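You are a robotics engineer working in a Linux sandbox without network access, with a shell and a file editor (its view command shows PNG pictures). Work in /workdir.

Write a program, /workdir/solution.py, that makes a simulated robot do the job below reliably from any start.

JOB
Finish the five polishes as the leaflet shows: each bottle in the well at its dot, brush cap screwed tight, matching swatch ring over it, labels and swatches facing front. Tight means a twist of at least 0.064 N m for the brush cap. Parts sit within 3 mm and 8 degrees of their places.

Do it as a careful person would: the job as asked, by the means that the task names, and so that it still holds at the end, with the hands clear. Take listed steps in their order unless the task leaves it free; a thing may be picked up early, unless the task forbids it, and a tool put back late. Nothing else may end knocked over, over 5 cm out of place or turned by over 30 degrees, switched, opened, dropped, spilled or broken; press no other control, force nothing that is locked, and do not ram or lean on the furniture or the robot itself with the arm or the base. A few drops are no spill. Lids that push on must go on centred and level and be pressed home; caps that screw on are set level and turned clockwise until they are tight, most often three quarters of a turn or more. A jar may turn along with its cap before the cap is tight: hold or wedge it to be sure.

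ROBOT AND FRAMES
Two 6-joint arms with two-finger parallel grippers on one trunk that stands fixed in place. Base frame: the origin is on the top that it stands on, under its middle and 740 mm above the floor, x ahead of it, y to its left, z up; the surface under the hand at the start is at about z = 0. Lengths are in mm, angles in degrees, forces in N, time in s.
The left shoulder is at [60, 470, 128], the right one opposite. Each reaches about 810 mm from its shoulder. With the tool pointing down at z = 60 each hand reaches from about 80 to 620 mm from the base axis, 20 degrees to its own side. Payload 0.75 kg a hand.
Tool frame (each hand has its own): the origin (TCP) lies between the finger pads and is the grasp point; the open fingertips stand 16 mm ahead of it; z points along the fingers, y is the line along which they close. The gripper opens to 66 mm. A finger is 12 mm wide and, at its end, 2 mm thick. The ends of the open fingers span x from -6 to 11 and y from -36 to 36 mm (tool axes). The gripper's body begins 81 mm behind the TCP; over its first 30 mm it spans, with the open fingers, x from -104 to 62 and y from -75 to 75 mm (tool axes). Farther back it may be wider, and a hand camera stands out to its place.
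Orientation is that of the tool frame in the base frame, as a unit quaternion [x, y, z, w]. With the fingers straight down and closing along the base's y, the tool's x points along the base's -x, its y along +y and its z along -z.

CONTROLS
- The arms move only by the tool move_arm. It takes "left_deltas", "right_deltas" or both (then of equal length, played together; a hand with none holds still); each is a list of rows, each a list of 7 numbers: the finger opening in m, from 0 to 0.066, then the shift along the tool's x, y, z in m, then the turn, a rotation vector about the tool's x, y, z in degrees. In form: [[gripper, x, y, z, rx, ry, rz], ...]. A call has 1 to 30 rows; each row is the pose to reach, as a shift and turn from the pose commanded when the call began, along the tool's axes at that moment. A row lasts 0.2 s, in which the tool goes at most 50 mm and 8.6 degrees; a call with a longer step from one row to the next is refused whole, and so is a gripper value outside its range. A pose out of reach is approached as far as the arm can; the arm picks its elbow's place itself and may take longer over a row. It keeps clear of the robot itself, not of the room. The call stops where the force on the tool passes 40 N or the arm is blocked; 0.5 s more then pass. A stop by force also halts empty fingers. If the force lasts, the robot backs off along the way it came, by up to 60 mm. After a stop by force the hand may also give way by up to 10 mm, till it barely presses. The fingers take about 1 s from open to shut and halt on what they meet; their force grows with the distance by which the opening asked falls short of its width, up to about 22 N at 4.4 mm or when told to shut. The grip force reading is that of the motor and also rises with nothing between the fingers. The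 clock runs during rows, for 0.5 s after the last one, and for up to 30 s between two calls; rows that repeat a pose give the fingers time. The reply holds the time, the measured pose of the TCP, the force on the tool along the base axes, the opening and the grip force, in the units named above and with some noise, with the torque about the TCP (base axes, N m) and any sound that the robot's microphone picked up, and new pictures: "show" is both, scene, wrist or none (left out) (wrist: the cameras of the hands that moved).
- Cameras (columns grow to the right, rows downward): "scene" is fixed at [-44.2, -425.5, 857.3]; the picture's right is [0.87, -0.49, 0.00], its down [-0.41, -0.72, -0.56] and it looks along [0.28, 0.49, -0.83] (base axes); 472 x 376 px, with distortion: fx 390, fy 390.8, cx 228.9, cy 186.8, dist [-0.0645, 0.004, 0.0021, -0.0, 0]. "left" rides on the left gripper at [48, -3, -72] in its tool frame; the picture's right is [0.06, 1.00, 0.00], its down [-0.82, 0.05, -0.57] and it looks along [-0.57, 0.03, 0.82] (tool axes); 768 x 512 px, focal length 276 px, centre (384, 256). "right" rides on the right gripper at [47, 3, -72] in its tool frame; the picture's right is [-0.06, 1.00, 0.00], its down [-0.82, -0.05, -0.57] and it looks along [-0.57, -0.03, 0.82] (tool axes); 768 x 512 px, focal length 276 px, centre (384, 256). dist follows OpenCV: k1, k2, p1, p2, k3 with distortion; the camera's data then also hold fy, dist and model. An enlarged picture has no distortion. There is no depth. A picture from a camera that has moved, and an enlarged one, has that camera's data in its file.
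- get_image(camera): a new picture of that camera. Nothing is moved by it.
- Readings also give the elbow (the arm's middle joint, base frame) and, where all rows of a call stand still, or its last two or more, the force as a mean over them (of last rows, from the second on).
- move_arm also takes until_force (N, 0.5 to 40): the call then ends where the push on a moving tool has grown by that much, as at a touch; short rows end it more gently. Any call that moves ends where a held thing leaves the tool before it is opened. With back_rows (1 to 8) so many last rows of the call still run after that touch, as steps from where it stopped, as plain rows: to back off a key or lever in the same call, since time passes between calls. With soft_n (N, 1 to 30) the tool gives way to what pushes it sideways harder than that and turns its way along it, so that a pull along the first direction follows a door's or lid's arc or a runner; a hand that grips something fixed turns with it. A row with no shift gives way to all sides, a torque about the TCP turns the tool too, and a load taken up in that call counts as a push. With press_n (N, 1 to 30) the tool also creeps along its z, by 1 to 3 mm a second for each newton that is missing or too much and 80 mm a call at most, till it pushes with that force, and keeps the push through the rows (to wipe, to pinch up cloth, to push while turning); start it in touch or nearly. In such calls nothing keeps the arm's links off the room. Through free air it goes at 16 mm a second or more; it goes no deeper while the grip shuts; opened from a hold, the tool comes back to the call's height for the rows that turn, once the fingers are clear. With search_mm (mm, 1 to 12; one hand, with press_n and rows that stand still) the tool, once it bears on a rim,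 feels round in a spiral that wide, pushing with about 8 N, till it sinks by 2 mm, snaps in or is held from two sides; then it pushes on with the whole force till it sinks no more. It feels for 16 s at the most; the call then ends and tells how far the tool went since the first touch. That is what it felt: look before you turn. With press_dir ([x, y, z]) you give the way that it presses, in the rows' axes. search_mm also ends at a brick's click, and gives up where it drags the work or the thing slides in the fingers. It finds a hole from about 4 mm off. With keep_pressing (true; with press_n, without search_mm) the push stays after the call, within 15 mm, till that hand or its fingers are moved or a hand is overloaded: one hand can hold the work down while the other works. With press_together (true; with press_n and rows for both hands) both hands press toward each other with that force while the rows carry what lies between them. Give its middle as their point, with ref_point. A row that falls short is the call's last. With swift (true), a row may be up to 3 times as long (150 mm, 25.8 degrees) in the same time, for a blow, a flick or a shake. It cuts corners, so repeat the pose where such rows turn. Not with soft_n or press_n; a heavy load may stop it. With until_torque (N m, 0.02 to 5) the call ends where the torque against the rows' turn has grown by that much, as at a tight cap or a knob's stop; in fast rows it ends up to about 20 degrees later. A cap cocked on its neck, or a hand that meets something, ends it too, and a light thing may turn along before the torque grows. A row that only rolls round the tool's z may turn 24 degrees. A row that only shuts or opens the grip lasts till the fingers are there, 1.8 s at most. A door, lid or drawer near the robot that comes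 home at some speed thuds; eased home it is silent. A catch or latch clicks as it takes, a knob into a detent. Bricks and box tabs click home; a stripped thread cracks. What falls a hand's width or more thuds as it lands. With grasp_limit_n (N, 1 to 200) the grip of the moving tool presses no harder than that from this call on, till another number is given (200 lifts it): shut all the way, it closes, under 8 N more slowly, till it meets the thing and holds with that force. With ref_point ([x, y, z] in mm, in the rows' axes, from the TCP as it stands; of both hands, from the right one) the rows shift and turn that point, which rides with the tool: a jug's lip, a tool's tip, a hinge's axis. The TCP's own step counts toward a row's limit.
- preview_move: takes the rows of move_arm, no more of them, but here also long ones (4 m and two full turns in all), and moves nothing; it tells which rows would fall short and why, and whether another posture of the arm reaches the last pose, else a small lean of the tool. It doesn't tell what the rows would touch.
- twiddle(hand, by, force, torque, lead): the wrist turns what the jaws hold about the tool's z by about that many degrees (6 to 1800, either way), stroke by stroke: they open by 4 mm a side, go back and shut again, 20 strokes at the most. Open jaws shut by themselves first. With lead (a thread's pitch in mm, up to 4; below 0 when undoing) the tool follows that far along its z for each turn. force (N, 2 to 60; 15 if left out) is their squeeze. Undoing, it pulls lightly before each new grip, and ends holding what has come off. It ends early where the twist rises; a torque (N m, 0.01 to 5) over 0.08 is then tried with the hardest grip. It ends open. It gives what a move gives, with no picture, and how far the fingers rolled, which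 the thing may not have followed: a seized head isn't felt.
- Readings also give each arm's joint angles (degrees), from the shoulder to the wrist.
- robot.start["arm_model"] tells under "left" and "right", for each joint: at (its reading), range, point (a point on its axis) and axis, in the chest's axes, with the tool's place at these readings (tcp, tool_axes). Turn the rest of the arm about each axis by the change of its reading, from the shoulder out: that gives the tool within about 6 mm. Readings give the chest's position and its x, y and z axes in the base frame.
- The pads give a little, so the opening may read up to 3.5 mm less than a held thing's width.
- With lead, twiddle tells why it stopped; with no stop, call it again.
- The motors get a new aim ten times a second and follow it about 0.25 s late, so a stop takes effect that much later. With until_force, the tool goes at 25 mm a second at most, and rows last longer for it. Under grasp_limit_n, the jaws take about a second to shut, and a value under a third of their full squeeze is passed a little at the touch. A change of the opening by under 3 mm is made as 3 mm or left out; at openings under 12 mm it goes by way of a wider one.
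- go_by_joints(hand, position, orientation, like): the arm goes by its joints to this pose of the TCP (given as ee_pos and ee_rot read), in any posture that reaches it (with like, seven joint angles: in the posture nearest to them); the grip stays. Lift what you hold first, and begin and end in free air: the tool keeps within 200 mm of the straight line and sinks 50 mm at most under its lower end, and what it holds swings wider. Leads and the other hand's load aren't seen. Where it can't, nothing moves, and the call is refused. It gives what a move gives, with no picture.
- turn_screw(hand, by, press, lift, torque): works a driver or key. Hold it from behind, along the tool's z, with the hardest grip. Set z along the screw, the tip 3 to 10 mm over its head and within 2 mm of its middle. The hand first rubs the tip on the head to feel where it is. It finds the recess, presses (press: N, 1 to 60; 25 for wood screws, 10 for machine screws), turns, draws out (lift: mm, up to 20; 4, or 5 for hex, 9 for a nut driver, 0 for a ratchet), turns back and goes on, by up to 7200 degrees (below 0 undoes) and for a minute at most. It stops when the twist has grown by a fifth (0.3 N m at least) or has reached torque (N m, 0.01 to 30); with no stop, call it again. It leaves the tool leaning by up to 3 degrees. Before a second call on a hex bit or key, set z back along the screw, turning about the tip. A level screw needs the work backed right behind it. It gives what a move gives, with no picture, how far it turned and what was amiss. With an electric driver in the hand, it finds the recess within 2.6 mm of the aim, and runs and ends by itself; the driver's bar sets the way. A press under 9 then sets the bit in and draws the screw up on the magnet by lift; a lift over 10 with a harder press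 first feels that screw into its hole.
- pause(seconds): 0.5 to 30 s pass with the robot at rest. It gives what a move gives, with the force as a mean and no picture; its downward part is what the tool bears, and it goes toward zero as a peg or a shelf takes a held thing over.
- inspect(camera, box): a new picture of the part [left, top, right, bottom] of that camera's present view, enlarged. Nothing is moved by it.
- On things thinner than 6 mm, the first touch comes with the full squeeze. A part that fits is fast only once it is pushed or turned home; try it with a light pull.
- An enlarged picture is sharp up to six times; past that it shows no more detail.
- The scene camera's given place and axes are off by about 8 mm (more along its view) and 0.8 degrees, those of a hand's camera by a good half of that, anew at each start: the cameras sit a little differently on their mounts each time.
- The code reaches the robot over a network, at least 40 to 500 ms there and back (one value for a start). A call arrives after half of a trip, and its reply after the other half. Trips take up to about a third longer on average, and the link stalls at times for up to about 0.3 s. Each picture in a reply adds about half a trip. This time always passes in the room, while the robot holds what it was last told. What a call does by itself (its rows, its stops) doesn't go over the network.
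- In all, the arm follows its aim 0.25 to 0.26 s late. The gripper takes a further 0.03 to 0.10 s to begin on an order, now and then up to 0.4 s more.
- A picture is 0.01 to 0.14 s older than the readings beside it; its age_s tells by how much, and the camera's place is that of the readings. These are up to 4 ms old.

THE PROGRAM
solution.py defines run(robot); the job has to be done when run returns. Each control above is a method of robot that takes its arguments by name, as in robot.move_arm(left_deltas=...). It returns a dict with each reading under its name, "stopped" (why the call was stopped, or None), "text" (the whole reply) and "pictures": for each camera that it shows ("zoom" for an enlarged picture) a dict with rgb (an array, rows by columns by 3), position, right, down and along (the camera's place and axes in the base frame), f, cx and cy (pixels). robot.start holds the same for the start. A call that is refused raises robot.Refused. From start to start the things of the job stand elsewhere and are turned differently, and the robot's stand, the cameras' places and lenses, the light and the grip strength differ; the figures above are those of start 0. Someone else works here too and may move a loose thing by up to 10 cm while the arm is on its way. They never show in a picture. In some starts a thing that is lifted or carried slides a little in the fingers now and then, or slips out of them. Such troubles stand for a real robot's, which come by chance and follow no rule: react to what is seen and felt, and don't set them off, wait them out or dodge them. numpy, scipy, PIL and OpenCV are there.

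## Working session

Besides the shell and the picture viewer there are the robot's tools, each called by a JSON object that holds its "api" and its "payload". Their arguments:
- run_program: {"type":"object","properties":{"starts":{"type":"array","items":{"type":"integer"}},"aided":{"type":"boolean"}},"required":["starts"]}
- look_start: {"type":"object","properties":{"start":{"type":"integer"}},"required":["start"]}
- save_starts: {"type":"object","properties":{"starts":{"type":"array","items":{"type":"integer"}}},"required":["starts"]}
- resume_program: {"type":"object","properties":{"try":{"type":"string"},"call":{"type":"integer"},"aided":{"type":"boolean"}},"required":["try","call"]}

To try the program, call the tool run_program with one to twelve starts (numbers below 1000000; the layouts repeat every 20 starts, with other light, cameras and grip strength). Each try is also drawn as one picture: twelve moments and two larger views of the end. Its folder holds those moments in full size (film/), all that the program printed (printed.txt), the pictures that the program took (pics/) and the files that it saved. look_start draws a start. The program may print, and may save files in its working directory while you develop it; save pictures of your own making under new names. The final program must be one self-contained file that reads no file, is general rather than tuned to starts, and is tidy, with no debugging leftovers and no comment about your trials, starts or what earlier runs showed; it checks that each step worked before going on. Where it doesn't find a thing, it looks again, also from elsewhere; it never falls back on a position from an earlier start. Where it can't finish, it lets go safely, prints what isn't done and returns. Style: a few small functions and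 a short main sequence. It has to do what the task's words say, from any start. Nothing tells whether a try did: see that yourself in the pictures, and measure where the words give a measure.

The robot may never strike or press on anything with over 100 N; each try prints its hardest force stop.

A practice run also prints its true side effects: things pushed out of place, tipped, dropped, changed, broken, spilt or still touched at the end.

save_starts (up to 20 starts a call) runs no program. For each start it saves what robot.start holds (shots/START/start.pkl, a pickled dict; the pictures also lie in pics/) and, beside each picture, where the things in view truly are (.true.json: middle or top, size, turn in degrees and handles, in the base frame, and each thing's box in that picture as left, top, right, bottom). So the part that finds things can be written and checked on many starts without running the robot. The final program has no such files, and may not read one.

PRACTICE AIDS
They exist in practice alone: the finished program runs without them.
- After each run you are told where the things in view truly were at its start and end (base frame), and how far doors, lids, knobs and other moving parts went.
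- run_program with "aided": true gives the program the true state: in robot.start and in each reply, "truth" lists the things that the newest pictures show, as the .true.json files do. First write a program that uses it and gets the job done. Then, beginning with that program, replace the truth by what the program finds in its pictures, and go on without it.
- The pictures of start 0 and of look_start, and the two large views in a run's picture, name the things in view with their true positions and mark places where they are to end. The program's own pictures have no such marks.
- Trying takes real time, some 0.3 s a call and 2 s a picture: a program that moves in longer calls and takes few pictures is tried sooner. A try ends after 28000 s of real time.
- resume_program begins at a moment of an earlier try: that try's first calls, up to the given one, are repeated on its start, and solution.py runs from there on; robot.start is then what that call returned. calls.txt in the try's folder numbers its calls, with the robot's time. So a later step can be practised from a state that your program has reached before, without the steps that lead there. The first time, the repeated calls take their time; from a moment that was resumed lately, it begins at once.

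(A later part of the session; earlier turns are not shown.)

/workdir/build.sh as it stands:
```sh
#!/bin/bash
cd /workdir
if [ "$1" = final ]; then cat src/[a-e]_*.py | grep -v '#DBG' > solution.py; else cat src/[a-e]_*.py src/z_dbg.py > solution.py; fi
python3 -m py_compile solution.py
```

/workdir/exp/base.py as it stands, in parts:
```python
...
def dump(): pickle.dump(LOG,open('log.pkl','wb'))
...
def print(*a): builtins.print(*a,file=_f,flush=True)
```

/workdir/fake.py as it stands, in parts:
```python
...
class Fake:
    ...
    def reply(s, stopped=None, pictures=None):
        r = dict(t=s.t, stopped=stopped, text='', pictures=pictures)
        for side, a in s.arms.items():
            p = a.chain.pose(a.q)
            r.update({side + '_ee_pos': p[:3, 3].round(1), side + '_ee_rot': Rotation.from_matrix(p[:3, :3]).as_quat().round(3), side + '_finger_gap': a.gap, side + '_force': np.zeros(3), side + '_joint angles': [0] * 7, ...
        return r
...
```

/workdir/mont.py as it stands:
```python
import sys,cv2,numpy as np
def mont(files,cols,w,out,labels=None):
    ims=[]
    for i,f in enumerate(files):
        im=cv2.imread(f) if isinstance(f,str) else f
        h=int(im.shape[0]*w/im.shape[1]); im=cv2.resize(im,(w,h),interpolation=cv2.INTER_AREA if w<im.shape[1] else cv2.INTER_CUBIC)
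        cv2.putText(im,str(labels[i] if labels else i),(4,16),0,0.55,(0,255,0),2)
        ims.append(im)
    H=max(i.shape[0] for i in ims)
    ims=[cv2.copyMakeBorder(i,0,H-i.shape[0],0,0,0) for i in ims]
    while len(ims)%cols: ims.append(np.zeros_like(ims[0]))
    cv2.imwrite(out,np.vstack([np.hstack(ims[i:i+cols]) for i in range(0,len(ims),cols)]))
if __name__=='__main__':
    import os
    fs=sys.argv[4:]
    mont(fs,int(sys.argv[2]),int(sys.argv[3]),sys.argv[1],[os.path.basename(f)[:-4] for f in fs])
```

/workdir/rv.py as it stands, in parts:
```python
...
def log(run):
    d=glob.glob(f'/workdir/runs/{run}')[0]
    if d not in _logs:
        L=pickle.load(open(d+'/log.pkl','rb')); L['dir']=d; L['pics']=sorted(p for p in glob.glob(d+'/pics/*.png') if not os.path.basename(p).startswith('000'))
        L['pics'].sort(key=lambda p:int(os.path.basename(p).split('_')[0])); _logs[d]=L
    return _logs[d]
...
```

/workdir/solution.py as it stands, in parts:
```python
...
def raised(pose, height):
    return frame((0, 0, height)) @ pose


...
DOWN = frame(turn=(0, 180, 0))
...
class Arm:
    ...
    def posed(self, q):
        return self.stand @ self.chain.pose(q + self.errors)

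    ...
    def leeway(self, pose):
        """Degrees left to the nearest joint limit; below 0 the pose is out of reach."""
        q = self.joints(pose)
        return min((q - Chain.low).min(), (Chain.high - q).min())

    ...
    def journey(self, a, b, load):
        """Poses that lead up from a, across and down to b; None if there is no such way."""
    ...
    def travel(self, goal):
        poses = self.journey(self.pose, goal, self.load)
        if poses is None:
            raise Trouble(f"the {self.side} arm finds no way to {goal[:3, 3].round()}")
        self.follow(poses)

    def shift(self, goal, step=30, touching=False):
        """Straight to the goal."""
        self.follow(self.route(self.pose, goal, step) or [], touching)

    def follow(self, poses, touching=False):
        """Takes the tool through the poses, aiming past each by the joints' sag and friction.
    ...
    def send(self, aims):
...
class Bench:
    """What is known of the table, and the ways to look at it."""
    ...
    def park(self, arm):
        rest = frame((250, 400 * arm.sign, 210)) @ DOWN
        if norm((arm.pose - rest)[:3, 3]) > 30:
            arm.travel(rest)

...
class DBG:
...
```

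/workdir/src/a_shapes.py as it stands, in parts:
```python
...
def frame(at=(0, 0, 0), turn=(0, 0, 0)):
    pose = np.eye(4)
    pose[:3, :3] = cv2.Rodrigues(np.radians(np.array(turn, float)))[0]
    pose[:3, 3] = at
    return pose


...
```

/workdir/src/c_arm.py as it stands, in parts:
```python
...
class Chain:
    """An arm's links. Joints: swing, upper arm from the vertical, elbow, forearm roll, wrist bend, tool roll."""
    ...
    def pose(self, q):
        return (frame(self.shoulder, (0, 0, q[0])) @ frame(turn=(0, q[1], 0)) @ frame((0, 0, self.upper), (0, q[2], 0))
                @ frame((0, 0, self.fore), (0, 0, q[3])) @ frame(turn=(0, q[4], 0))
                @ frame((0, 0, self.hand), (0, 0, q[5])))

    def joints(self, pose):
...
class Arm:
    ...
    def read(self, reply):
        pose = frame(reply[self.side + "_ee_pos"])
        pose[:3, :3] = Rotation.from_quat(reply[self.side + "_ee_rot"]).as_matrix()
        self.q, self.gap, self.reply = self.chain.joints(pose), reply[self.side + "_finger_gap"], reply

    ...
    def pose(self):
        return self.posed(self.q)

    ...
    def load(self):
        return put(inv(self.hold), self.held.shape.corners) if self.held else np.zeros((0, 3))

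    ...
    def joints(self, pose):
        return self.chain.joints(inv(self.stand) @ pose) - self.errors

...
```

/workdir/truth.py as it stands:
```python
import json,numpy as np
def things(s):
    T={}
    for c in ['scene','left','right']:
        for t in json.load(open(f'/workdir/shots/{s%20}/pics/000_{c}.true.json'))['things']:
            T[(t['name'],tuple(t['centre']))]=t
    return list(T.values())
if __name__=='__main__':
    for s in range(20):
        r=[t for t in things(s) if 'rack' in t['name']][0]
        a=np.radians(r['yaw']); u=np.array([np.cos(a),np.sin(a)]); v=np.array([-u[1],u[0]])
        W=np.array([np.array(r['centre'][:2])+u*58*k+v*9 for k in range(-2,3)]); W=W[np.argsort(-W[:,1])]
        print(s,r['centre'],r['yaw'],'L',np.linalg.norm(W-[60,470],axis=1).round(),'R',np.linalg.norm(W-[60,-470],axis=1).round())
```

```bash
cd /workdir && for s in 225 226 229 230 231 233 235 238; do echo == $s; grep -E "WELLTRY|text|TRY|LOST|TROUBLE|STOPPED|BOTTLE|dropped|aligned" runs/021_start$s/log.txt | sed -e 's/"[a-z]* joints allow[^"]*", //' -e 's/the [a-z]* tool went since the first touch/went/' -e 's/; the commanded pose is now the measured one//' -e 's/stopped in row . ([a-z]* hand): //' -e 's/  */ /g' | cut -c1-190; done
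```

```text
== 225
 61 c29 v12 TROUBLE the purple bottle is no longer where it was
 108 c53 v16 text 4s [6.6, -11.9, 4.0] ['went: [1.2, 1.0, -10.9]', 'it sank and bears again, or is held from two sides']
 108 c53 v16 WELLTRY 2 before [ 2.22 -0.5 14.28 0.01 -0.07 -0.11] after [ 0.85 1.14 0.62 0.23 0.14 -0.27]
 124 c64 v17 text 4s [4.9, -9.7, 4.5] ['went: [0.7, 0.8, -10.9]', 'it sank and bears again, or is held from two sides']
 124 c64 v17 WELLTRY 5 before [ 2.52 1.36 17.59 0.08 -0.08 -0.01] after [ 0.86 1.91 0.82 -0.05 0.16 0.03]
 144 c71 v18 text 12s [6.5, -12.1, 4.7] ['went: [3.6, 1.1, -11.8]', 'it sank and bears again, or is held from two sides']
 144 c71 v18 WELLTRY 2 before [ 0.78 -1.81 17.19 0.14 -0.03 0.14] after [-0.05 1.48 0.56 0.09 0.11 -0.37]
 161 c78 v19 text 9s [8.0, -13.5, 5.4] ['went: [-1.9, 4.9, -11.9]', 'it sank and bears again, or is held from two sides']
 161 c78 v19 WELLTRY 5 before [ 0.25 -0.5 18.04 0.19 -0.21 -0.01] after [-0.89 -0.07 0.42 0.81 -0.51 -0.16]
 170 c84 v20 BOTTLE [-0.36 0.13 0.47 0.8 0.18 -0.06]
 223 c120 v26 TRY peck IN before [-0.01 -2.32 5.03] felt [ 0.45 -0.08 -4.67] seen [ 0.4 0.05 -4.95] neck moved [ 0.32 -0.21 -0.16] tilts 1.09 1.43 depth 0.00
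 243 c133 v28 TRY hookx no before [ 3.08 -3.01 5.64] felt [-2.86 -5.5 5.19] seen [-3.63 -5.46 5.37] neck moved [ 0. -0. 0.] tilts 2.54 0.99 depth 0.00
 245 c135 v29 LOST [-3.6 -5.15 8.66] 0.99
== 226
 107 c50 v16 text 13s [-3.0, 3.2, 1.0] ['went: [-3.7, 2.4, -11.0]', 'it sank and bears again, or is held from two sides']
 107 c50 v16 WELLTRY 2 before [-0.65 -2.71 16.4 -0.17 0.06 -0.05] after [ 0.68 -0.35 1.01 -1.05 1.44 0.15]
 135 c58 v17 text 19s [5.5, 1.4, 8.5] ['went: [-4.1, -0.3, -0.2]']
 135 c58 v17 WELLTRY 5 before [ 2.51 -1.26 16.44 0.34 -0.05 0.13] after [ 1.04 3.01 0.46 -0.74 0.8 1.22]
 151 c65 v18 text 8s [-2.7, 3.4, 0.8] ['went: [-1.1, 0.8, -10.9]', 'it sank and bears again, or is held from two sides']
 151 c65 v18 WELLTRY 2 before [-1.93 -1.1 13.66 0.21 -0.01 -0.08] after [-0.37 -0.36 -0.05 0.13 -0.09 0.1 ]
 176 c71 v19 text 19s [3.7, 1.8, 6.4] ['went: [-3.3, -0.4, -0.2]']
 176 c71 v19 WELLTRY 5 before [-0.65 0.64 15.95 -0.17 0.27 -0.26] after [-0.47 3.04 0.44 -0.84 0.57 0.81]
 185 c77 v20 BOTTLE [-0.68 3.06 -1.39 0.85 -1.09 -6.31]
== 229
 82 c44 v12 text 11s [1.4, -1.5, 3.8] ['went: [1.6, -3.4, -11.7]', 'it sank and bears again, or is held from two sides']
 82 c44 v12 WELLTRY 2 before [-3.01 -1.62 14.32 -0.2 0.32 -0.14] after [ 0.63 0.71 2.77 -0.21 0.67 -0.24]
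 108 c51 v13 text 19s [7.0, -12.6, 8.6] ['went: [-0.2, 1.3, -0.1]']
 108 c51 v13 WELLTRY 5 before [ 1.35 -1.33 17. 0.11 0.06 0.06] after [ 1.14 0.95 2.13 1.33 -1.48 0.69]
 136 c57 v14 text 21s [5.4, -8.9, 8.6] ['went: [1.6, -1.6, -0.9]']
 136 c57 v14 WELLTRY 2 before [-1.53 1.46 15.75 0.15 0.08 -0.19] after [ 2.68 2.55 0.35 0.97 -0.67 0.37]
 161 c63 v15 text 18s [12.2, -13.6, 8.0] ['went: [0.2, -1.5, -0.2]']
 161 c63 v15 WELLTRY 5 before [-0.27 -0.76 15.92 -0.24 -0.07 0.78] after [ 1.54 0.85 0.38 1.24 -0.11 1.11]
 169 c69 v16 BOTTLE [0.56 0.5 0.54 0.74 0.08 1.02]
 208 c98 v23 TRY peck no before [-0.61 -1.27 2.74] felt [ 0.09 -1.22 -0.06] seen [ 0.32 -1.77 -0.31] neck moved [0.09 0.27 0.36] tilts 0.29 1.41 depth 0.00
 225 c118 v32 aligned 7 moved [0.35 0.55 0.12]
 225 c119 v33 dropped 0.34 [-1.78 -2.07 -5.09] 2.51
 229 c122 v34 TRY drop no before [ 1.5 -1.62 1.95] felt [ 0.1 0.13 -5.09] seen [ 3.62 -0.07 -1.71] neck moved [0.37 0.12 0.04] tilts 11.00 2.60 depth 0.42
 240 c130 v36 TRY hookx no before [ 2.07 -0.31 -0.21] felt [ 2.34 0.17 -0.68] seen [ 4.46 -0.19 -0.82] neck moved [-0.87 0.11 -0.13] tilts 0.27 0.76 depth -0.18
 262 c134 v37 text 17s [4.0, 9.1, 6.6] ['went: [-1.1, 1.3, -3.3]']
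 262 c135 v38 TRY search2 no before [0.07 0.24 2.9 ] felt [ 0.82 2.13 -2.1 ] seen [ 4.68 0.26 -1.61] neck moved [-4.56 1.17 -0.3 ] tilts 11.73 0.14 depth 0.96
 277 c145 v40 TRY hook no before [0.03 2.47 0.97] felt [ 2.6 2.19 -0.79] seen [ 1.85 1.33 -1.13] neck moved [1.11 0.7 0.34] tilts 1.01 3.45 depth 0.15
 299 c149 v41 text 18s [-6.6, -6.0, 8.8] ['went: [0.4, 4.1, -0.4]']
 299 c150 v42 TRY search5 no before [ 0.16 -1.82 6.06] felt [ 8.35 0.7 -0.28] seen [ 5.91 -0.44 -0.94] neck moved [4.69 0.73 0.05] tilts 0.41 4.19 depth -0.05
 304 c154 v43 LOST [-9.32 0.26 11.1 ] 5.03
== 230
 81 c43 v13 text 11s [-3.4, 5.4, -2.1] ['went: [-2.1, 3.4, -1.9]', 'it sank and bears again, or is held from two sides']
 81 c43 v13 WELLTRY 2 before [ 1.46 1.56 14.79 0.17 -0. 0.11] after [ 0.06 0.78 10.59 -0.05 0.12 0.18]
 95 c49 v14 text 6s [1.0, -1.0, 2.9] ['went: [-0.9, 0.9, -11.1]', 'it sank and bears again, or is held from two sides']
 95 c49 v14 WELLTRY 5 before [ 1.45 0.69 15.74 0.03 0.34 0.55] after [ 0.1 0.04 0.32 -0.1 0.12 0.06]
 114 c58 v15 text 9s [-2.7, 5.8, 0.4] ['went: [-0.2, 0.1, -1.9]', 'it sank and bears again, or is held from two sides']
 114 c58 v15 WELLTRY 2 before [-1.54 -1.17 16.74 -0.19 -0.15 -0.12] after [ 0.12 0.32 0.88 0.67 -1.65 0.04]
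 127 c64 v16 text 7s [0.2, -0.3, 2.5] ['went: [-0.6, 1.5, -10.8]', 'it sank and bears again, or is held from two sides']
 127 c64 v16 WELLTRY 5 before [ 0.11 0.35 17.98 0.02 0.08 0.06] after [-0.57 0.5 0.16 0.18 -0.36 0.3 ]
 136 c70 v17 BOTTLE [-1.49 0.79 1.4 0.56 0.64 1.32]
 160 c86 v21 STOPPED right the force on the tool passed its limit at 42 N (the readings are from after the stop)
 160 c86 v21 TROUBLE the force on the tool passed its limit at 42 N (the readings are from after the stop)
 192 c110 v25 TRY peck no before [-0.37 -0.63 3.44] felt [-0.24 0.47 -0.36] seen [-1.04 0.76 -0.22] neck moved [ 0.9 -0.41 0. ] tilts 0.26 1.96 depth 0.00
 214 c114 v26 text 18s [3.5, 6.6, 2.9] ['went: [-2.0, -2.8, -0.1]', 'stops so far: 1, the hardest at 42 N']
 214 c115 v27 TRY search2 no before [0.81 0.02 3.29] felt [ 0.31 4.07 -0.31] seen [ 0.65 -0.71 -0.43] neck moved [-0.87 4.98 -0.05] tilts 4.45 1.20 depth 1.33
 218 c118 v28 LOST [3.21 0.08 3.55] 8.39
== 231
 98 c54 v18 text 7s [-0.5, 0.2, 1.8] ['went: [-0.5, 0.4, -10.7]', 'it sank and bears again, or is held from two sides']
 98 c54 v18 WELLTRY 2 before [-1.65 -1.4 15.33 -0.2 0.07 -0.05] after [ 0.57 -0.73 0.29 -1.05 0.67 -0.38]
 124 c61 v19 text 18s [1.0, 1.8, 11.2] ['went: [-0.5, -0.8, 0.1]']
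 124 c61 v19 WELLTRY 5 before [-1.71 0.85 16.67 -0.25 0.28 0.03] after [-0.3 0.5 0.79 -0.27 0.76 0.02]
 135 c67 v20 text 4s [-2.4, 5.1, -0.4] ['went: [-0.2, -0.4, -10.2]', 'it sank and bears again, or is held from two sides']
 135 c67 v20 WELLTRY 2 before [-0.09 1.5 15.54 -0.01 -0.08 -0.09] after [ 0.64 0.62 0.19 -0.01 -0.08 -0.11]
 159 c73 v21 text 18s [10.4, -18.6, 7.9] ['went: [-1.7, 3.4, 0.2]']
 159 c73 v21 WELLTRY 5 before [-0.16 -0.57 14.19 -0.21 0.32 -0.08] after [-1.64 -1.65 0.22 0.91 -1.01 -0.1 ]
 168 c79 v22 BOTTLE [-1.08 0.31 0.86 0.64 0.14 0.72]
 210 c111 v30 TRY peck IN before [-1.27 -0.54 2.23] felt [-1.04 1.59 -5.37] seen [ 0.93 -0.02 -6.01] neck moved [-1.68 1.37 0.43] tilts 0.43 1.25 depth 0.00
 224 c122 v32 TRY hookx IN before [ 1.9 -0.36 0.81] felt [ 1.22 -1.12 -2.56] seen [ 0.65 -0.36 -5.8 ] neck moved [ 0.19 -0.6 2.24] tilts 4.18 3.91 depth 0.00
 248 c126 v33 text 20s [1.0, 1.5, 5.2] ['went: [4.0, -6.8, -2.7]']
 248 c127 v34 TRY search2 IN before [-0.8 -1.67 5.85] felt [-6.27 -4.85 -6.94] seen [-1.91 -4.61 -5.82] neck moved [-0. 0. 0.] tilts 18.68 3.25 depth 0.00
 265 c140 v36 TRY hook IN before [ 0.21 2.41 -1.63] felt [ 1.17 -0.85 -3.45] seen [ 1.68 -0.88 -3.94] neck moved [0. 0. 0.] tilts 1.33 3.12 depth 0.00
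 289 c145 v37 text 18s [-6.9, -17.4, 6.9] ['went: [0.5, 2.3, -0.7]']
 289 c146 v38 TRY search5 IN before [0.8 2.02 4.03] felt [ 5.09 -0.86 -5.61] seen [ 6.47 -0.85 -6.42] neck moved [0. 0. 0.] tilts 1.17 4.99 depth 0.00
 302 c156 v40 TRY hookoff IN before [-1.14 2.61 -3.2 ] felt [ 0.15 1.61 -5.43] seen [ 0.17 1.86 -5.58] neck moved [-0. -0. 0.] tilts 0.07 4.99 depth 0.00
 313 c166 v42 TRY peck IN before [1.9 1.99 5.51] felt [-1.08 1.29 -4.88] seen [-0.49 1.19 -5.3 ] neck moved [-0. 0. 0.] tilts 0.33 4.99 depth 0.00
 320 c171 v44 aligned 0 moved [-0.39 0.01 0.24]
 320 c172 v45 dropped 0.19 [-2.11 -0.39 -5.49] 2.06
== 233
 94 c54 v17 text 7s [-0.4, -0.4, 1.9] ['went: [-0.7, 0.6, -10.2]', 'it sank and bears again, or is held from two sides']
 94 c54 v17 WELLTRY 2 before [ 1.13 1.22 15.07 0. 0.04 -0.01] after [ 0.89 0.16 0.95 0.51 -0.73 -0.2 ]
 116 c64 v18 text 12s [-3.2, 3.6, 1.0] ['went: [-3.4, 3.5, -11.5]', 'it sank and bears again, or is held from two sides']
 116 c64 v18 WELLTRY 5 before [ 1.58 -0.19 15.66 0.2 -0.18 0.11] after [-0.25 -1.29 1.29 1.29 -1.03 0.05]
 146 c71 v19 text 23s [-11.1, 15.9, 7.1] ['went: [0.1, -1.1, -0.3]']
 146 c71 v19 WELLTRY 2 before [-1.4 -2.35 15.98 -0.2 0.18 0.13] after [ 0.6 -0.39 0.66 0.04 0.43 -0.41]
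 171 c77 v20 text 18s [-1.3, 3.0, 7.3] ['went: [-3.8, 1.3, 0.2]']
 171 c77 v20 WELLTRY 5 before [ 0.26 0.51 15.59 -0.02 0.11 0.06] after [-0.98 -3.03 1.12 1.03 -0.41 0.34]
 179 c83 v21 BOTTLE [-0.58 -1.32 -0.24 -0.47 -0.28 0.58]
 216 c112 v28 TRY peck no before [-0.22 0.01 2.77] felt [ 0.35 -0.61 -0.1 ] seen [ 0.24 -1.09 -0.16] neck moved [0.54 0.06 0.19] tilts 0.57 0.30 depth 0.00
 240 c116 v29 text 19s [0.4, -0.5, 9.5] ['went: [-0.1, -0.6, -2.4]']
 240 c117 v30 TRY search5 no before [0.93 0.41 6.21] felt [ 5.36 0.88 -2.09] seen [10.65 0.26 -1.43] neck moved [-1.58 -0.14 0.02] tilts 1.62 0.19 depth -0.10
 261 c133 v32 TRY hookoff no before [-0.06 3.42 0.37] felt [0.31 0.75 0.74] seen [-1.85 2.03 0.81] neck moved [ 3.14 -1.16 0. ] tilts 3.08 4.24 depth 0.85
 271 c142 v34 TRY peck no before [-0.49 -1.49 2.66] felt [ 1.13 1.25 -0.24] seen [ 2.24 1. -0.37] neck moved [-0.63 0.11 0.04] tilts 0.85 0.50 depth 0.07
 283 c155 v40 aligned 4 moved [-0.45 0.91 -0.37]
 283 c156 v41 dropped 0.89 [ 0.14 0.14 -4.98] 0.50
 286 c159 v42 TRY drop IN before [-0.11 -0.08 2.62] felt [ 0.13 -0.28 -4.98] seen [-0.15 -0.28 -5.21] neck moved [-0.17 -0.44 -0.16] tilts 3.50 0.69 depth 0.33
 298 c168 v44 TRY hookx IN before [ 1.5 0.88 -2. ] felt [-1.16 2.32 -4.23] seen [-1.72 0.15 -4.81] neck moved [0. 2.17 0.58] tilts 0.50 2.87 depth -0.03
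 320 c172 v45 text 18s [-4.5, -13.6, 5.1] ['went: [-0.4, 1.1, -1.8]']
 320 c173 v46 TRY search2 no before [-0.82 -1.42 6.05] felt [1.33 0.23 4.04] seen [11.24 -1.05 5.66] neck moved [0.06 0.18 0.04] tilts 3.50 2.29 depth 1.15
 340 c187 v48 TRY hook no before [ 2.02 -4.58 2.76] felt [3.95 4.3 5.77] seen [0.42 4.67 4.99] neck moved [ 0.07 -0.25 0.06] tilts 1.87 2.29 depth 1.13
 341 c189 v49 LOST [-3.94 8.83 7.7 ] 2.29
== 235
 80 c43 v14 text 8s [5.9, -9.0, 2.1] ['went: [0.7, 2.5, -8.4]', 'it sank and bears again, or is held from two sides']
 80 c43 v14 WELLTRY 2 before [-1.57 -2.2 14.93 0.13 0.29 0.05] after [ 0.89 0.49 4.28 0.37 -0.33 -0. ]
 106 c50 v15 text 18s [-14.9, 17.5, 10.0] ['went: [1.5, -1.8, 0.0]']
 106 c50 v15 WELLTRY 5 before [-1.55 -2.23 15.36 -0.19 0.22 0.3 ] after [ 0.94 -0.21 1.05 -0.37 0.03 -1.37]
 133 c57 v16 text 20s [1.7, 2.1, 4.0] ['went: [0.8, -1.7, 0.1]']
 133 c57 v16 WELLTRY 2 before [-2.46 0.91 14.97 0.01 0.09 0.2 ] after [ 1.26 0.16 0.41 0.53 -0.36 1.42]
 160 c66 v17 text 18s [-7.9, 8.0, 9.2] ['went: [-0.6, 3.6, 0.2]']
 160 c66 v17 WELLTRY 5 before [ 0.28 -0.22 14.82 0.02 -0.24 0.16] after [-1.92 0.58 0.21 0.19 -1.89 -0.1 ]
 168 c72 v18 BOTTLE [ 0.34 0.14 0.2 0.25 -2. -0.3 ]
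== 238
 120 c53 v16 text 12s [2.0, -2.0, 2.1] ['went: [-4.0, 1.3, -12.1]', 'it sank and bears again, or is held from two sides']
 120 c53 v16 WELLTRY 2 before [-0.6 2.31 15.3 0.03 -0.16 0.15] after [-0.87 -1.15 0.24 0.13 0.21 0.06]
 148 c60 v17 text 19s [12.7, -8.9, 7.6] ['went: [-2.9, 2.3, 0.3]']
 148 c60 v17 WELLTRY 5 before [ 0.93 -2. 17.07 0.11 0.23 0.16] after [-0.58 -3.23 0.41 1.33 -0.46 0.54]
 185 c71 v18 text 22s [2.1, -2.2, 1.8] ['went: [1.4, -2.6, -11.7]', 'it sank and bears again, or is held from two sides']
 185 c71 v18 WELLTRY 2 before [-3.21 -2.02 16.13 -0.41 0.42 0.37] after [-0.45 -1.2 0.44 -1.62 -0.33 -0.07]
 212 c77 v19 text 19s [0.5, -1.6, 10.7] ['went: [0.0, 0.7, 0.1]']
 212 c77 v19 WELLTRY 5 before [ 0.76 0.1 15.33 -0.19 -0.04 0.41] after [-0.07 -0.12 -0.24 -1. 0.28 1.46]
 222 c83 v20 BOTTLE [ 0.15 0.07 0.32 -0.05 -0.01 1.32]
 273 c114 v25 TRY peck no before [0.44 0.11 4.32] felt [ 0.94 1.03 -0.58] seen [ 0.66 0.74 -0.52] neck moved [ 0.81 0.05 -0.17] tilts 1.29 1.51 depth 0.00
 289 c123 v27 TRY hookx no before [ 2.66 -0.39 0.47] felt [ 3.27 0.81 -0.08] seen [ 2.72 0.73 -0.07] neck moved [ 0.76 -0.01 0.09] tilts 0.47 1.23 depth -0.06
 314 c127 v28 text 20s [2.8, -4.3, 1.0] ['went: [-4.8, 4.1, -4.8]']
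 314 c128 v29 TRY search2 IN before [0.89 0.52 4.02] felt [-3.64 -2.06 -5.06] seen [ 0.38 0.14 -4.8 ] neck moved [-4. -2.5 -0.04] tilts 0.73 2.18 depth 0.56
 319 c131 v30 LOST [-5.06 -3.42 9.76] 2.18
```

```bash
cd /workdir && cat rv.py && cat > a6.py <<'E'
exec(open('/workdir/rv.py').read())
import glob
np.set_printoptions(precision=3, suppress=True, linewidth=200)
runs = [os.path.basename(p) for p in sorted(glob.glob('runs/019_*')+glob.glob('runs/021_*'))]
W, D, Dn = [], [], []
for r in runs:
    L = log(r); M = L['moves']
    for a, m in zip(M, M[1:]):
        d = m['goal'] - m['before']; got = m['q'] - m['before']
        if abs(d[[0,1,2,5]]).max() < 1e-3 and abs(d[3:5]).max() > 1e-3 and m['n'] == 1: W.append(np.r_[d, got, m['before'] - a['q']])
        if abs(d[[0,2,3,4,5]]).max() < 1e-3 and abs(d[1]) > 1e-3: D.append(np.r_[d, got])
W, D = np.array(W), np.array(D)
print(len(W), len(D))
print('wrist moves: err rms', np.sqrt(((W[:, 6:12] - W[:, :6])**2).mean(0)), 'median', np.median(abs(W[:, 6:12] - W[:, :6]), 0))
for w in W[:40]: print(w[3:5], w[6:12])
print('dips'); print('rms', np.sqrt((D[:, 6:]**2).mean(0)))
for d in D[:25]: print(d[1].round(2), d[6:])
E
python a6.py
```

```text
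"""Replay of logged views with the present sources."""
import pickle, glob, sys, time, os, re
for f in ('a_shapes','b_vision','c_arm','d_bench','e_job'): exec(open(f'/workdir/src/{f}.py').read())
np.set_printoptions(precision=2,suppress=True,linewidth=170)
from mont import mont
class _D:
    def __getattr__(s,n): return lambda *a,**k:None
DBG=_D()
_logs={}
def log(run):
    d=glob.glob(f'/workdir/runs/{run}')[0]
    if d not in _logs:
        L=pickle.load(open(d+'/log.pkl','rb')); L['dir']=d; L['pics']=sorted(p for p in glob.glob(d+'/pics/*.png') if not os.path.basename(p).startswith('000'))
        L['pics'].sort(key=lambda p:int(os.path.basename(p).split('_')[0])); _logs[d]=L
    return _logs[d]
def view(run,i,fingers=True):
    L=log(run); v=L['views'][i]; rgb=cv2.imread(L['pics'][i])[...,::-1].copy()
    V=View({'rgb':rgb,**v['lens']},v['camera'],v['zoom'])
    if fingers: V=V.without(put(v['tool'],Fingers.shadow(v['gap'])*(1,s,1)) for s in (1,-1))
    return V,v
def draw(V,items,crop=None):
    im=(V.rgb*(.7+.3*V.clear[...,None]))[...,::-1].astype('u1').copy(); k=1
    if crop is not None:
        c=V.pixels(crop[0]); k=512/(2*crop[1]*V.scale(crop[0])); im=cv2.warpAffine(im,np.array([[k,0,256-k*c[0]],[0,k,256-k*c[1]]]),(512,512),flags=cv2.INTER_CUBIC)
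    for n,(shape,pose) in enumerate(items):
        uv=V.trace(pose,shape.edges(V.eye(pose)))[0]
        if crop is not None: uv=(uv-c)*k+256
        for u in uv[(abs(uv)<2000).all(1)]: cv2.circle(im,tuple(int(a*8) for a in u),9,[(0,255,0),(255,160,0),(255,0,255)][n%3],-1,cv2.LINE_AA,3)
    return im
def lines(run): return open(log(run)['dir']+'/log.txt').read().split('\n')
RUNS19=[f'019_start{s}' for s in (121,123,124,125,130,132,136,139)]
225 67
wrist moves: err rms [0.05  0.119 0.22  0.196 0.244 0.203] median [0.025 0.052 0.093 0.123 0.152 0.101]
[-0.564 -0.215] [ 0.    -0.084  0.189 -0.158 -0.165 -0.27 ]
[-0.522 -0.261] [ 0.045  0.088 -0.122 -0.8   -0.171  0.183]
[ 0.302 -0.035] [ 0.056 -0.06   0.109  0.421 -0.068  0.477]
[-0.322 -0.088] [ 0.024  0.211 -0.405 -0.636  0.192  0.283]
[0.202 0.142] [-0.038 -0.049  0.075  0.183  0.294 -0.03 ]
[ 0.148 -0.227] [ 0.041  0.052 -0.036  0.077 -0.337  0.095]
[-0.305 -0.234] [-0.018 -0.064  0.247 -0.402 -0.528 -0.151]
[0.187 0.006] [ 0.008  0.013 -0.033 -0.037  0.042  0.101]
[0.187 0.001] [-0.008 -0.013  0.033  0.037 -0.042 -0.101]
[0.187 0.006] [-0.027 -0.037  0.014  0.579 -0.167 -0.323]
[-0.061 -0.291] [-0.104  0.041 -0.014  0.091 -0.019 -0.156]
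[ 0.268 -0.243] [-0.015 -0.095  0.18   0.646 -0.459 -0.21 ]
[-0.28  -0.006] [ 0.015  0.011 -0.019 -0.014  0.007  0.023]
[-0.328  0.008] [-0.026  0.08  -0.112 -0.365  0.119 -0.171]
[0.346 0.18 ] [ 0.165 -0.152  0.218  0.05   0.322  0.644]
[-0.216 -0.341] [-0.046 -0.02  -0.015 -0.289 -0.141 -0.303]
[ 0.216 -0.197] [ 0.007 -0.055  0.131  0.384 -0.331  0.122]
[-0.201 -0.009] [ 0.057  0.127 -0.218 -0.463  0.203  0.196]
[-0.394 -0.02 ] [-0.004  0.033  0.163 -0.449 -0.085  0.152]
[ 0.067 -0.109] [0. 0. 0. 0. 0. 0.]
[ 0.067 -0.109] [-0.03   0.034 -0.071  0.218 -0.016 -0.061]
[-0.088 -0.022] [0. 0. 0. 0. 0. 0.]
[-0.115 -0.39 ] [-0.058  0.221 -0.399 -0.189 -0.391 -0.008]
[0.301 0.382] [-0.013  0.135 -0.214  0.345  0.274 -0.126]
[0.028 0.314] [ 0.018 -0.035  0.059  0.039  0.494  0.308]
[-0.089 -0.223] [ 0.021  0.261 -0.594 -0.014  0.008 -0.131]
[ 0.297 -0.262] [-0.     0.209 -0.545  0.413  0.171  0.016]
[-0.041  0.121] [ 0.022 -0.064  0.108  0.037  0.142  0.035]
[-0.163 -0.123] [ 0.029  0.291 -0.309 -0.422  0.196  0.131]
[0.202 0.004] [-0.034  0.049 -0.079  0.274 -0.147 -0.253]
[0.066 0.111] [ 0.13  -0.087  0.272 -0.278  0.327  0.742]
[-0.212 -0.439] [ 0.052  0.056 -0.156 -0.447 -0.168 -0.047]
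[ 0.099 -0.082] [ 0.069 -0.014  0.214 -0.227 -0.482  0.256]
[0.016 0.199] [ 0.022 -0.161  0.293 -0.003  0.076  0.183]
[-0.051  0.449] [-0.034 -0.307  0.551 -0.049  0.234 -0.096]
[-0.31  -0.494] [ 0.028 -0.074 -0.043 -0.187 -0.306 -0.603]
[-0.171 -0.143] [ 0.017  0.036 -0.098 -0.172 -0.079  0.204]
[ 0.22  -0.058] [ 0.116  0.01  -0.021 -0.098 -0.028  0.143]
[ 0.082 -0.048] [ 0.037  0.092 -0.176 -0.016  0.195 -0.021]
[ 0.267 -0.259] [ 0.017  0.292 -0.045  0.389 -0.064  0.214]
dips
rms [0.092 0.637 0.27  0.353 0.375 0.272]
1.12 [-0.023  0.786  0.565 -0.44  -0.653  0.665]
0.8 [-0.031  0.159  0.166  0.068 -0.491  0.015]
0.9 [-0.11   0.14   0.364  0.471 -0.645 -0.339]
0.92 [-0.03   0.506  0.089 -0.094 -0.007 -0.017]
0.98 [ 0.002  0.324  0.129 -0.456 -0.385  0.664]
1.1 [-0.034  1.156  0.455  0.064 -0.547 -0.05 ]
1.26 [-0.016  1.009  0.167 -0.096 -0.352 -0.121]
1.2 [ 0.03   0.593  0.31  -0.203 -0.718 -0.054]
0.57 [-0.04   0.176 -0.199  0.071 -0.248 -0.139]
0.94 [ 0.027  0.357 -0.068  0.235  0.381 -0.549]
1.1 [ 0.073  0.794 -0.263 -0.344 -0.206 -0.036]
1.68 [-0.026  1.035 -0.039  0.508 -0.001  0.31 ]
1.0 [-0.009  0.706 -0.174 -0.308  0.044  0.093]
1.22 [ 0.228  0.254  0.274 -0.633 -0.264  0.445]
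0.91 [ 0.024  0.873 -0.086  0.176 -0.218 -0.015]
1.07 [ 0.024  0.284  0.283  0.078 -0.206  0.014]
1.1 [ 0.117  0.498  0.273 -0.515 -0.226  0.042]
1.14 [-0.025  0.371  0.207 -0.049  0.115 -0.061]
0.95 [ 0.029  0.621 -0.459  0.194  0.395 -0.021]
1.44 [ 0.033  1.064 -0.462 -0.222  0.561 -0.283]
1.0 [ 0.052  0.769 -0.728 -0.082  0.693 -0.091]
1.18 [-0.015  1.117 -0.287  0.386  0.27  -0.213]
0.78 [ 0.175  0.131  0.294 -0.604 -0.562  0.148]
1.33 [ 0.044  1.042 -0.587 -0.128  0.177  0.103]
0.65 [ 0.166  0.086  0.04  -0.466 -0.12   0.035]
```

```bash
cd /workdir && cat runs/021_start225/pics/020*.json | head -c 900; echo; cat > a6.py <<'E'
exec(open('/workdir/rv.py').read())
import glob
np.set_printoptions(precision=2, suppress=True, linewidth=200)
st = pickle.load(open('shots/0/start.pkl','rb'))
ch = {s: Chain(st, s) for s in ('left','right')}
print(ch['left'].upper, ch['left'].fore, ch['left'].hand, st['left_joint angles'], ch['left'].joints(frame(st['left_ee_pos']) @ np.block([[Rotation.from_quat(st['left_ee_rot']).as_matrix(), np.zeros((3,1))],[np.zeros((1,3)),1]])))
print(st['arm_model']['left'])
runs = [os.path.basename(p) for p in sorted(glob.glob('runs/019_*')+glob.glob('runs/021_*'))]
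n=0
for r in runs[1:6]:
    L = log(r); M = L['moves']; print(r)
    for a, m in list(zip(M, M[1:])):
        c = ch[m['side']]; d = m['goal'] - m['before']; P = c.pose(m['before'])
        w = abs(d[[0,1,2,5]]).max() < 1e-3 and abs(d[3:5]).max() > 1e-3 and m['n'] == 1; dd = abs(d[[0,2,3,4,5]]).max() < 1e-3 and abs(d[1]) > 1e-3
        if (w or dd) and n < 45:
            n+=1; print('W' if w else ' D', 'q', m['before'][[2,4]].round(), 'daim', (m['aims'][-1]-m['aim'])[[1,3,4]], 'want', (c.pose(m['goal'])-P)[:3,3], 'got', (c.pose(m['q'])-P)[:3,3], 'F', m['F'])
E
python a6.py
```

```text
305.8558157040667 299.9705652226565 199.7277396858033 [54.4, 31.6, 0.0, 39.6, 0.0, 109.8, 54.0] [-54.42  42.69  28.59   0.1  109.64 -53.92]
{'at': [54.37, 31.57, 0.0, 39.58, -0.01, 109.82, 53.97], 'range': [[-175.0, 175.0], [-104.0, 70.0], [0.0, 0.0], [2.0, 178.0], [-175.0, 175.0], [-105.0, 126.0], [-175.0, 175.0]], 'point': [[60.0, 470.0, -48.0], [60.0, 470.0, 0.0], [60.0, 470.0, 0.0], [181.1, 301.1, 224.4], [291.3, 147.2, 289.0], [346.4, 70.3, 321.3], [345.4, 71.8, 216.6]], 'axis': [[0.0, 0.0, -1.0], [0.8128, 0.5825, 0.0], [0.0, 0.0, 0.0], [0.8128, 0.5825, 0.0], [-0.5513, 0.7693, -0.323], [0.8128, 0.5825, 0.0001], [0.0098, -0.0138, 0.9999]], 'slides': [False, False, False, False, False, False, False], 'tcp': [344.6, 73.1, 121.6], 'tool_axes': [[-0.9999, 0.0062, 0.0091], [0.0063, 0.9999, 0.0138], [-0.009, 0.0138, -0.9999]]}
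019_start123
W q [42. 63.] daim [-0.  -0.5 -1.1] want [0.52 1.18 0.55] got [1.7 2.2 0.8] F [-5.1, -15.7, -0.4]
W q [42. 63.] daim [-0.    0.55  1.13] want [-1.06 -1.02 -0.71] got [-0.8  0.  -0.7] F [0.3, -1.2, 0.0]
W q [42. 63.] daim [-0.    0.03  0.25] want [-0.24 -1.   -0.38] got [-0.6 -1.7 -0.6] F [-2.5, -10.4, -1.1]
W q [42. 64.] daim [-0.   -0.28 -0.84] want [0.37 0.66 0.33] got [0.4 2.  1. ] F [0.0, -1.3, 2.9]
 D q [41. 64.] daim [1.58 0.   0.  ] want [ -0.25  -0.85 -12.9 ] got [ 0.2  0.8 -7.4] F [-1.6, -4.5, 7.4]
W q [44. 61.] daim [ 0.    0.83 -1.11] want [-0.72  1.06  0.04] got [-0.7  1.6  0.7] F [-4.7, -16.4, -1.2]
W q [43. 62.] daim [-0.   -0.15  0.87] want [ 0.06 -0.42 -0.11] got [-0.5 -0.7 -0.2] F [-1.7, -9.7, -0.5]
W q [43. 62.] daim [-0.   -0.3  -0.61] want [0.52 0.28 0.29] got [ 1.1  0.1 -1. ] F [-3.9, -16.8, -0.4]
W q [43. 62.] daim [-0.    0.34  0.01] want [-0.58  0.13 -0.18] got [-0.3  0.8 -0.1] F [-5.0, -17.8, -1.7]
 D q [43. 62.] daim [ 1. -0. -0.] want [-0.13 -0.44 -6.19] got [ 0.5  1.3 -0.4] F [-1.8, -7.2, 8.1]
W q [51. 54.] daim [0.   0.39 0.98] want [-0.18 -0.33 -0.21] got [-0.9 -1.7 -1. ] F [4.4, 16.1, -3.6]
W q [51. 54.] daim [-0.   -0.74 -0.96] want [0.59 1.32 0.78] got [0.8 1.1 1.1] F [4.3, 13.9, -2.8]
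W q [51. 54.] daim [0.   0.27 0.02] want [-0.25  0.31  0.  ] got [-0.3  0.9 -0.4] F [5.5, 20.8, -1.7]
W q [51. 54.] daim [ 0.   -0.07  0.68] want [-0.05 -0.64 -0.27] got [-0.5 -1.2 -0.3] F [5.6, 19.9, -2.2]
 D q [51. 54.] daim [ 2.91 -0.   -0.  ] want [ -0.19  -0.7  -10.12] got [-0.9 -1.  -4.1] F [-3.3, -12.3, 7.8]
W q [62. 42.] daim [ 0.   -0.09  1.09] want [ 0.44 -1.42 -0.5 ] got [ 0.1 -3.  -0.7] F [4.1, 13.6, -4.4]
W q [63. 42.] daim [-0.   -0.36 -1.42] want [0.22 1.55 1.01] got [-0.1  1.3  1.7] F [-0.1, 2.0, -3.3]
W q [63. 41.] daim [-0.   -0.1  -0.04] want [0.22 0.45 0.4 ] got [0.2 0.7 0.6] F [2.5, 5.1, -2.9]
 D q [63. 41.] daim [2.96 0.   0.  ] want [ -0.19  -0.8  -11.74] got [-0.1  1.5 -6. ] F [-2.7, -13.5, 6.0]
W q [78. 77.] daim [-0.    0.45 -0.  ] want [0.75 0.01 0.22] got [ 0.5  0.2 -0.1] F [1.3, -4.1, 2.7]
W q [78. 77.] daim [ 0.   -0.04 -0.01] want [ 0.31 -0.08  0.07] got [ 0.3 -0.   0.2] F [1.1, -3.1, 0.4]
 D q [78. 78.] daim [ 2.28 -0.    0.  ] want [ -0.49   1.11 -12.38] got [ 1.2  0.8 -6.9] F [-3.3, 8.4, 10.8]
W q [77. 79.] daim [-0.    0.6  -0.24] want [ 1.1  -0.65  0.18] got [ 1.4  0.1 -1.5] F [-1.9, 2.6, 1.8]
W q [77. 79.] daim [-0.   -0.32 -0.05] want [-0.33 -0.62 -0.3 ] got [ 0.5 -0.8 -0.4] F [-0.8, -1.1, 2.3]
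W q [77. 79.] daim [-0.   -0.23  0.32] want [-0.77  0.33 -0.16] got [-0.2  0.8 -0.4] F [1.7, -2.0, 2.3]
W q [77. 79.] daim [-0.   -0.09 -0.31] want [-0.6  -0.37 -0.31] got [-0.2  0.5 -0.7] F [-1.5, 2.7, 2.3]
 D q [77. 79.] daim [ 1.19  0.   -0.  ] want [-0.27  0.65 -7.37] got [-0.9 -0.5 -4.8] F [-5.0, 9.6, 6.8]
 D q [92. 56.] daim [1.35 0.   0.  ] want [-0.65  0.91 -9.01] got [-0.4  0.5 -2.9] F [-2.5, 3.6, 11.3]
W q [47. 73.] daim [ 0.    0.8  -0.17] want [-0.78  0.74  0.24] got [-2.1  0.4  1. ] F [8.0, 16.1, -1.9]
W q [47. 73.] daim [ 0.   -0.6  -0.18] want [ 1.29  0.4  -0.04] got [ 0.9 -0.1 -0.2] F [6.4, 11.1, -2.3]
W q [48. 73.] daim [-0.   -0.01 -0.18] want [0.33 0.48 0.08] got [ 0.2 -0.1  0. ] F [0.5, 1.3, -5.6]
W q [48. 73.] daim [-0.    0.19 -0.07] want [0.15 0.57 0.12] got [0.3 0.5 0.1] F [4.9, 8.8, -2.5]
 D q [47. 73.] daim [ 2.47 -0.    0.  ] want [-0.36 -0.67 -8.94] got [-0.5  0.7 -7.9] F [-3.5, -7.2, 0.9]
W q [47. 86.] daim [-0.    0.35 -0.19] want [-0.82  0.66 -0.31] got [-0.9  0.6 -0.7] F [4.1, 9.2, 2.2]
 D q [47. 86.] daim [ 1.78 -0.    0.  ] want [-0.32 -0.77 -9.72] got [-0.7 -0.4 -4.1] F [-5.4, -12.3, 8.1]
W q [57. 89.] daim [ 0.    0.16 -0.27] want [ 0.83  0.54 -0.04] got [-0.3  0.7 -1.2] F [-0.9, -0.5, 4.6]
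W q [57. 88.] daim [-0.   -0.21 -0.03] want [ 1.04 -0.17  0.18] got [ 0.6 -0.  -1. ] F [-0.6, -1.8, 3.5]
W q [57. 88.] daim [ 0.   -0.09  0.08] want [ 0.34 -0.27  0.12] got [0. 0. 0.] F [-1.1, -1.2, 3.9]
W q [57. 88.] daim [ 0.   -0.06  0.06] want [ 0.34 -0.27  0.12] got [-0.   0.1 -0.3] F [1.3, 2.4, 3.5]
 D q [57. 88.] daim [ 1.18  0.   -0.  ] want [-0.38 -0.73 -9.13] got [ 0.4 -0.9 -5.1] F [-1.6, -3.4, 7.1]
W q [57. 88.] daim [-0.    0.09  0.51] want [-0.26 -0.27  0.04] got [-0.9 -1.6 -1.7] F [0.9, 2.9, -0.7]
W q [57. 88.] daim [-0.   -0.02 -0.81] want [ 0.5   1.05 -0.22] got [-0.1  0.4 -0.1] F [-1.3, -2.5, 0.4]
W q [58. 88.] daim [-0.   -0.24 -0.13] want [ 0.6   0.64 -0.1 ] got [ 1.1  2.2 -0.2] F [2.9, 7.5, 0.9]
W q [57. 87.] daim [-0.   -0.13  0.61] want [-0.51 -1.5   0.33] got [ 0.5 -1.   0.1] F [3.0, 6.1, -0.4]
 D q [57. 88.] daim [ 2.16 -0.   -0.  ] want [-0.4  -0.78 -9.49] got [-0.4 -1.6 -3.9] F [0.8, 1.1, 11.2]
019_start124
019_start125
019_start130
019_start132cat: 'runs/021_start225/pics/020*.json': No such file or directory
```

```bash
cd /workdir && cat > exp/x22.py <<'E'

def _run(robot):
    bench = Bench(robot); DBG.bench = bench
    seed = int(abs(np.sum(robot.start['left_ee_pos'])) * 10); rng = np.random.default_rng(seed)
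    arm = bench.right; bench.park(bench.left); rec = []
    def note(tag, **k): rec.append(dict(tag=tag, t=DBG.t, q=arm.q, aim=arm.aim.copy(), j=np.array(arm.reply['right_joint angles']), p=arm.pose[:3, 3], F=arm.reply['right_force'], T=arm.reply['right_torque'], el=arm.reply['right_elbow'], **k))
    def wait(s): arm.read(robot.pause(seconds=s))
    for posture in range(2):
        for _ in range(200):
            tool = frame((rng.uniform(280, 350), rng.uniform(-80, 150), 130), (0, 0, rng.uniform(0, 360))) @ DOWN @ frame(turn=(0, -20, 0))
            if arm.leeway(tool) > 10 and arm.leeway(raised(tool, 30)) > 5 and arm.journey(arm.pose, tool, arm.load): break
        arm.travel(raised(tool, 20)); arm.shift(tool, 5); note('arrive')
        for k in range(4): wait(.5); note('creep')
        for k in range(3):
            arm.follow([arm.posed(arm.q + (0, 0, 0, *rng.uniform(-.5, .5, 2), 0))]); note('plain')
            for k in range(3): wait(.5); note('creep')
        base = arm.aim.copy(); base[3:5] = arm.q[3:5]
        for name, amps, rep in (('fast', np.linspace(.9, .1, 10), 1), ('slow', np.linspace(.7, .1, 7), 2), ('big', np.linspace(1.6, .1, 12), 1)):
            for k in range(8):
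                aim = base + (0, 0, 0, *rng.uniform(-.5, .5, 2), 0)
                arm.send([aim + np.array([0, 0, 0, 1, 1, 0]) * a * (-1) ** n for n, a in enumerate(amps) for _ in range(rep)] + [aim]); note(name)
                if k % 2:
                    p = arm.q; arm.follow([arm.posed(p + (0, s, 0, 0, 0, 0)) for s in (.3, .6)]); note('down')
                    arm.follow([arm.posed(arm.q - (0, s, 0, 0, 0, 0)) for s in (.3, .6)]); note('up'); base[1] = arm.aim[1]
                else: wait(1); note('creep')
    pickle.dump(rec, open('rec.pkl', 'wb'))
E
./build.sh && cat exp/x22.py >> solution.py && timeout 300 python fake.py 5 2>&1 | grep -v BAD | tail -5; ls fake/5/*.pkl
```

```text
  File "<string>", line 1494, in _run
  File "<string>", line 1488, in note
KeyError: 'right_elbow'

5 sim 8 wall 0 calls 3
fake/5/log.pkl
```

```bash
cd /workdir && sed -i "s/el=arm.reply\['right_elbow'\]/el=arm.reply.get('right_elbow')/" exp/x22.py && grep -n "def pause\|def move_arm\|def go_by" fake.py; ./build.sh && cat exp/x22.py >> solution.py && timeout 300 python fake.py 5 2>&1 | grep -v BAD | tail -5; ls fake/5/*.pkl
```

```text
46:    def move_arm(s, left_deltas=None, right_deltas=None, until_torque=None, **k):
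143:    def go_by_joints(s, hand, position, orientation, like):
  File "<string>", line 1489, in wait
  File "<string>", line 1473, in call
AttributeError: 'Fake' object has no attribute 'pause'

5 sim 8 wall 0 calls 3
fake/5/log.pkl
```

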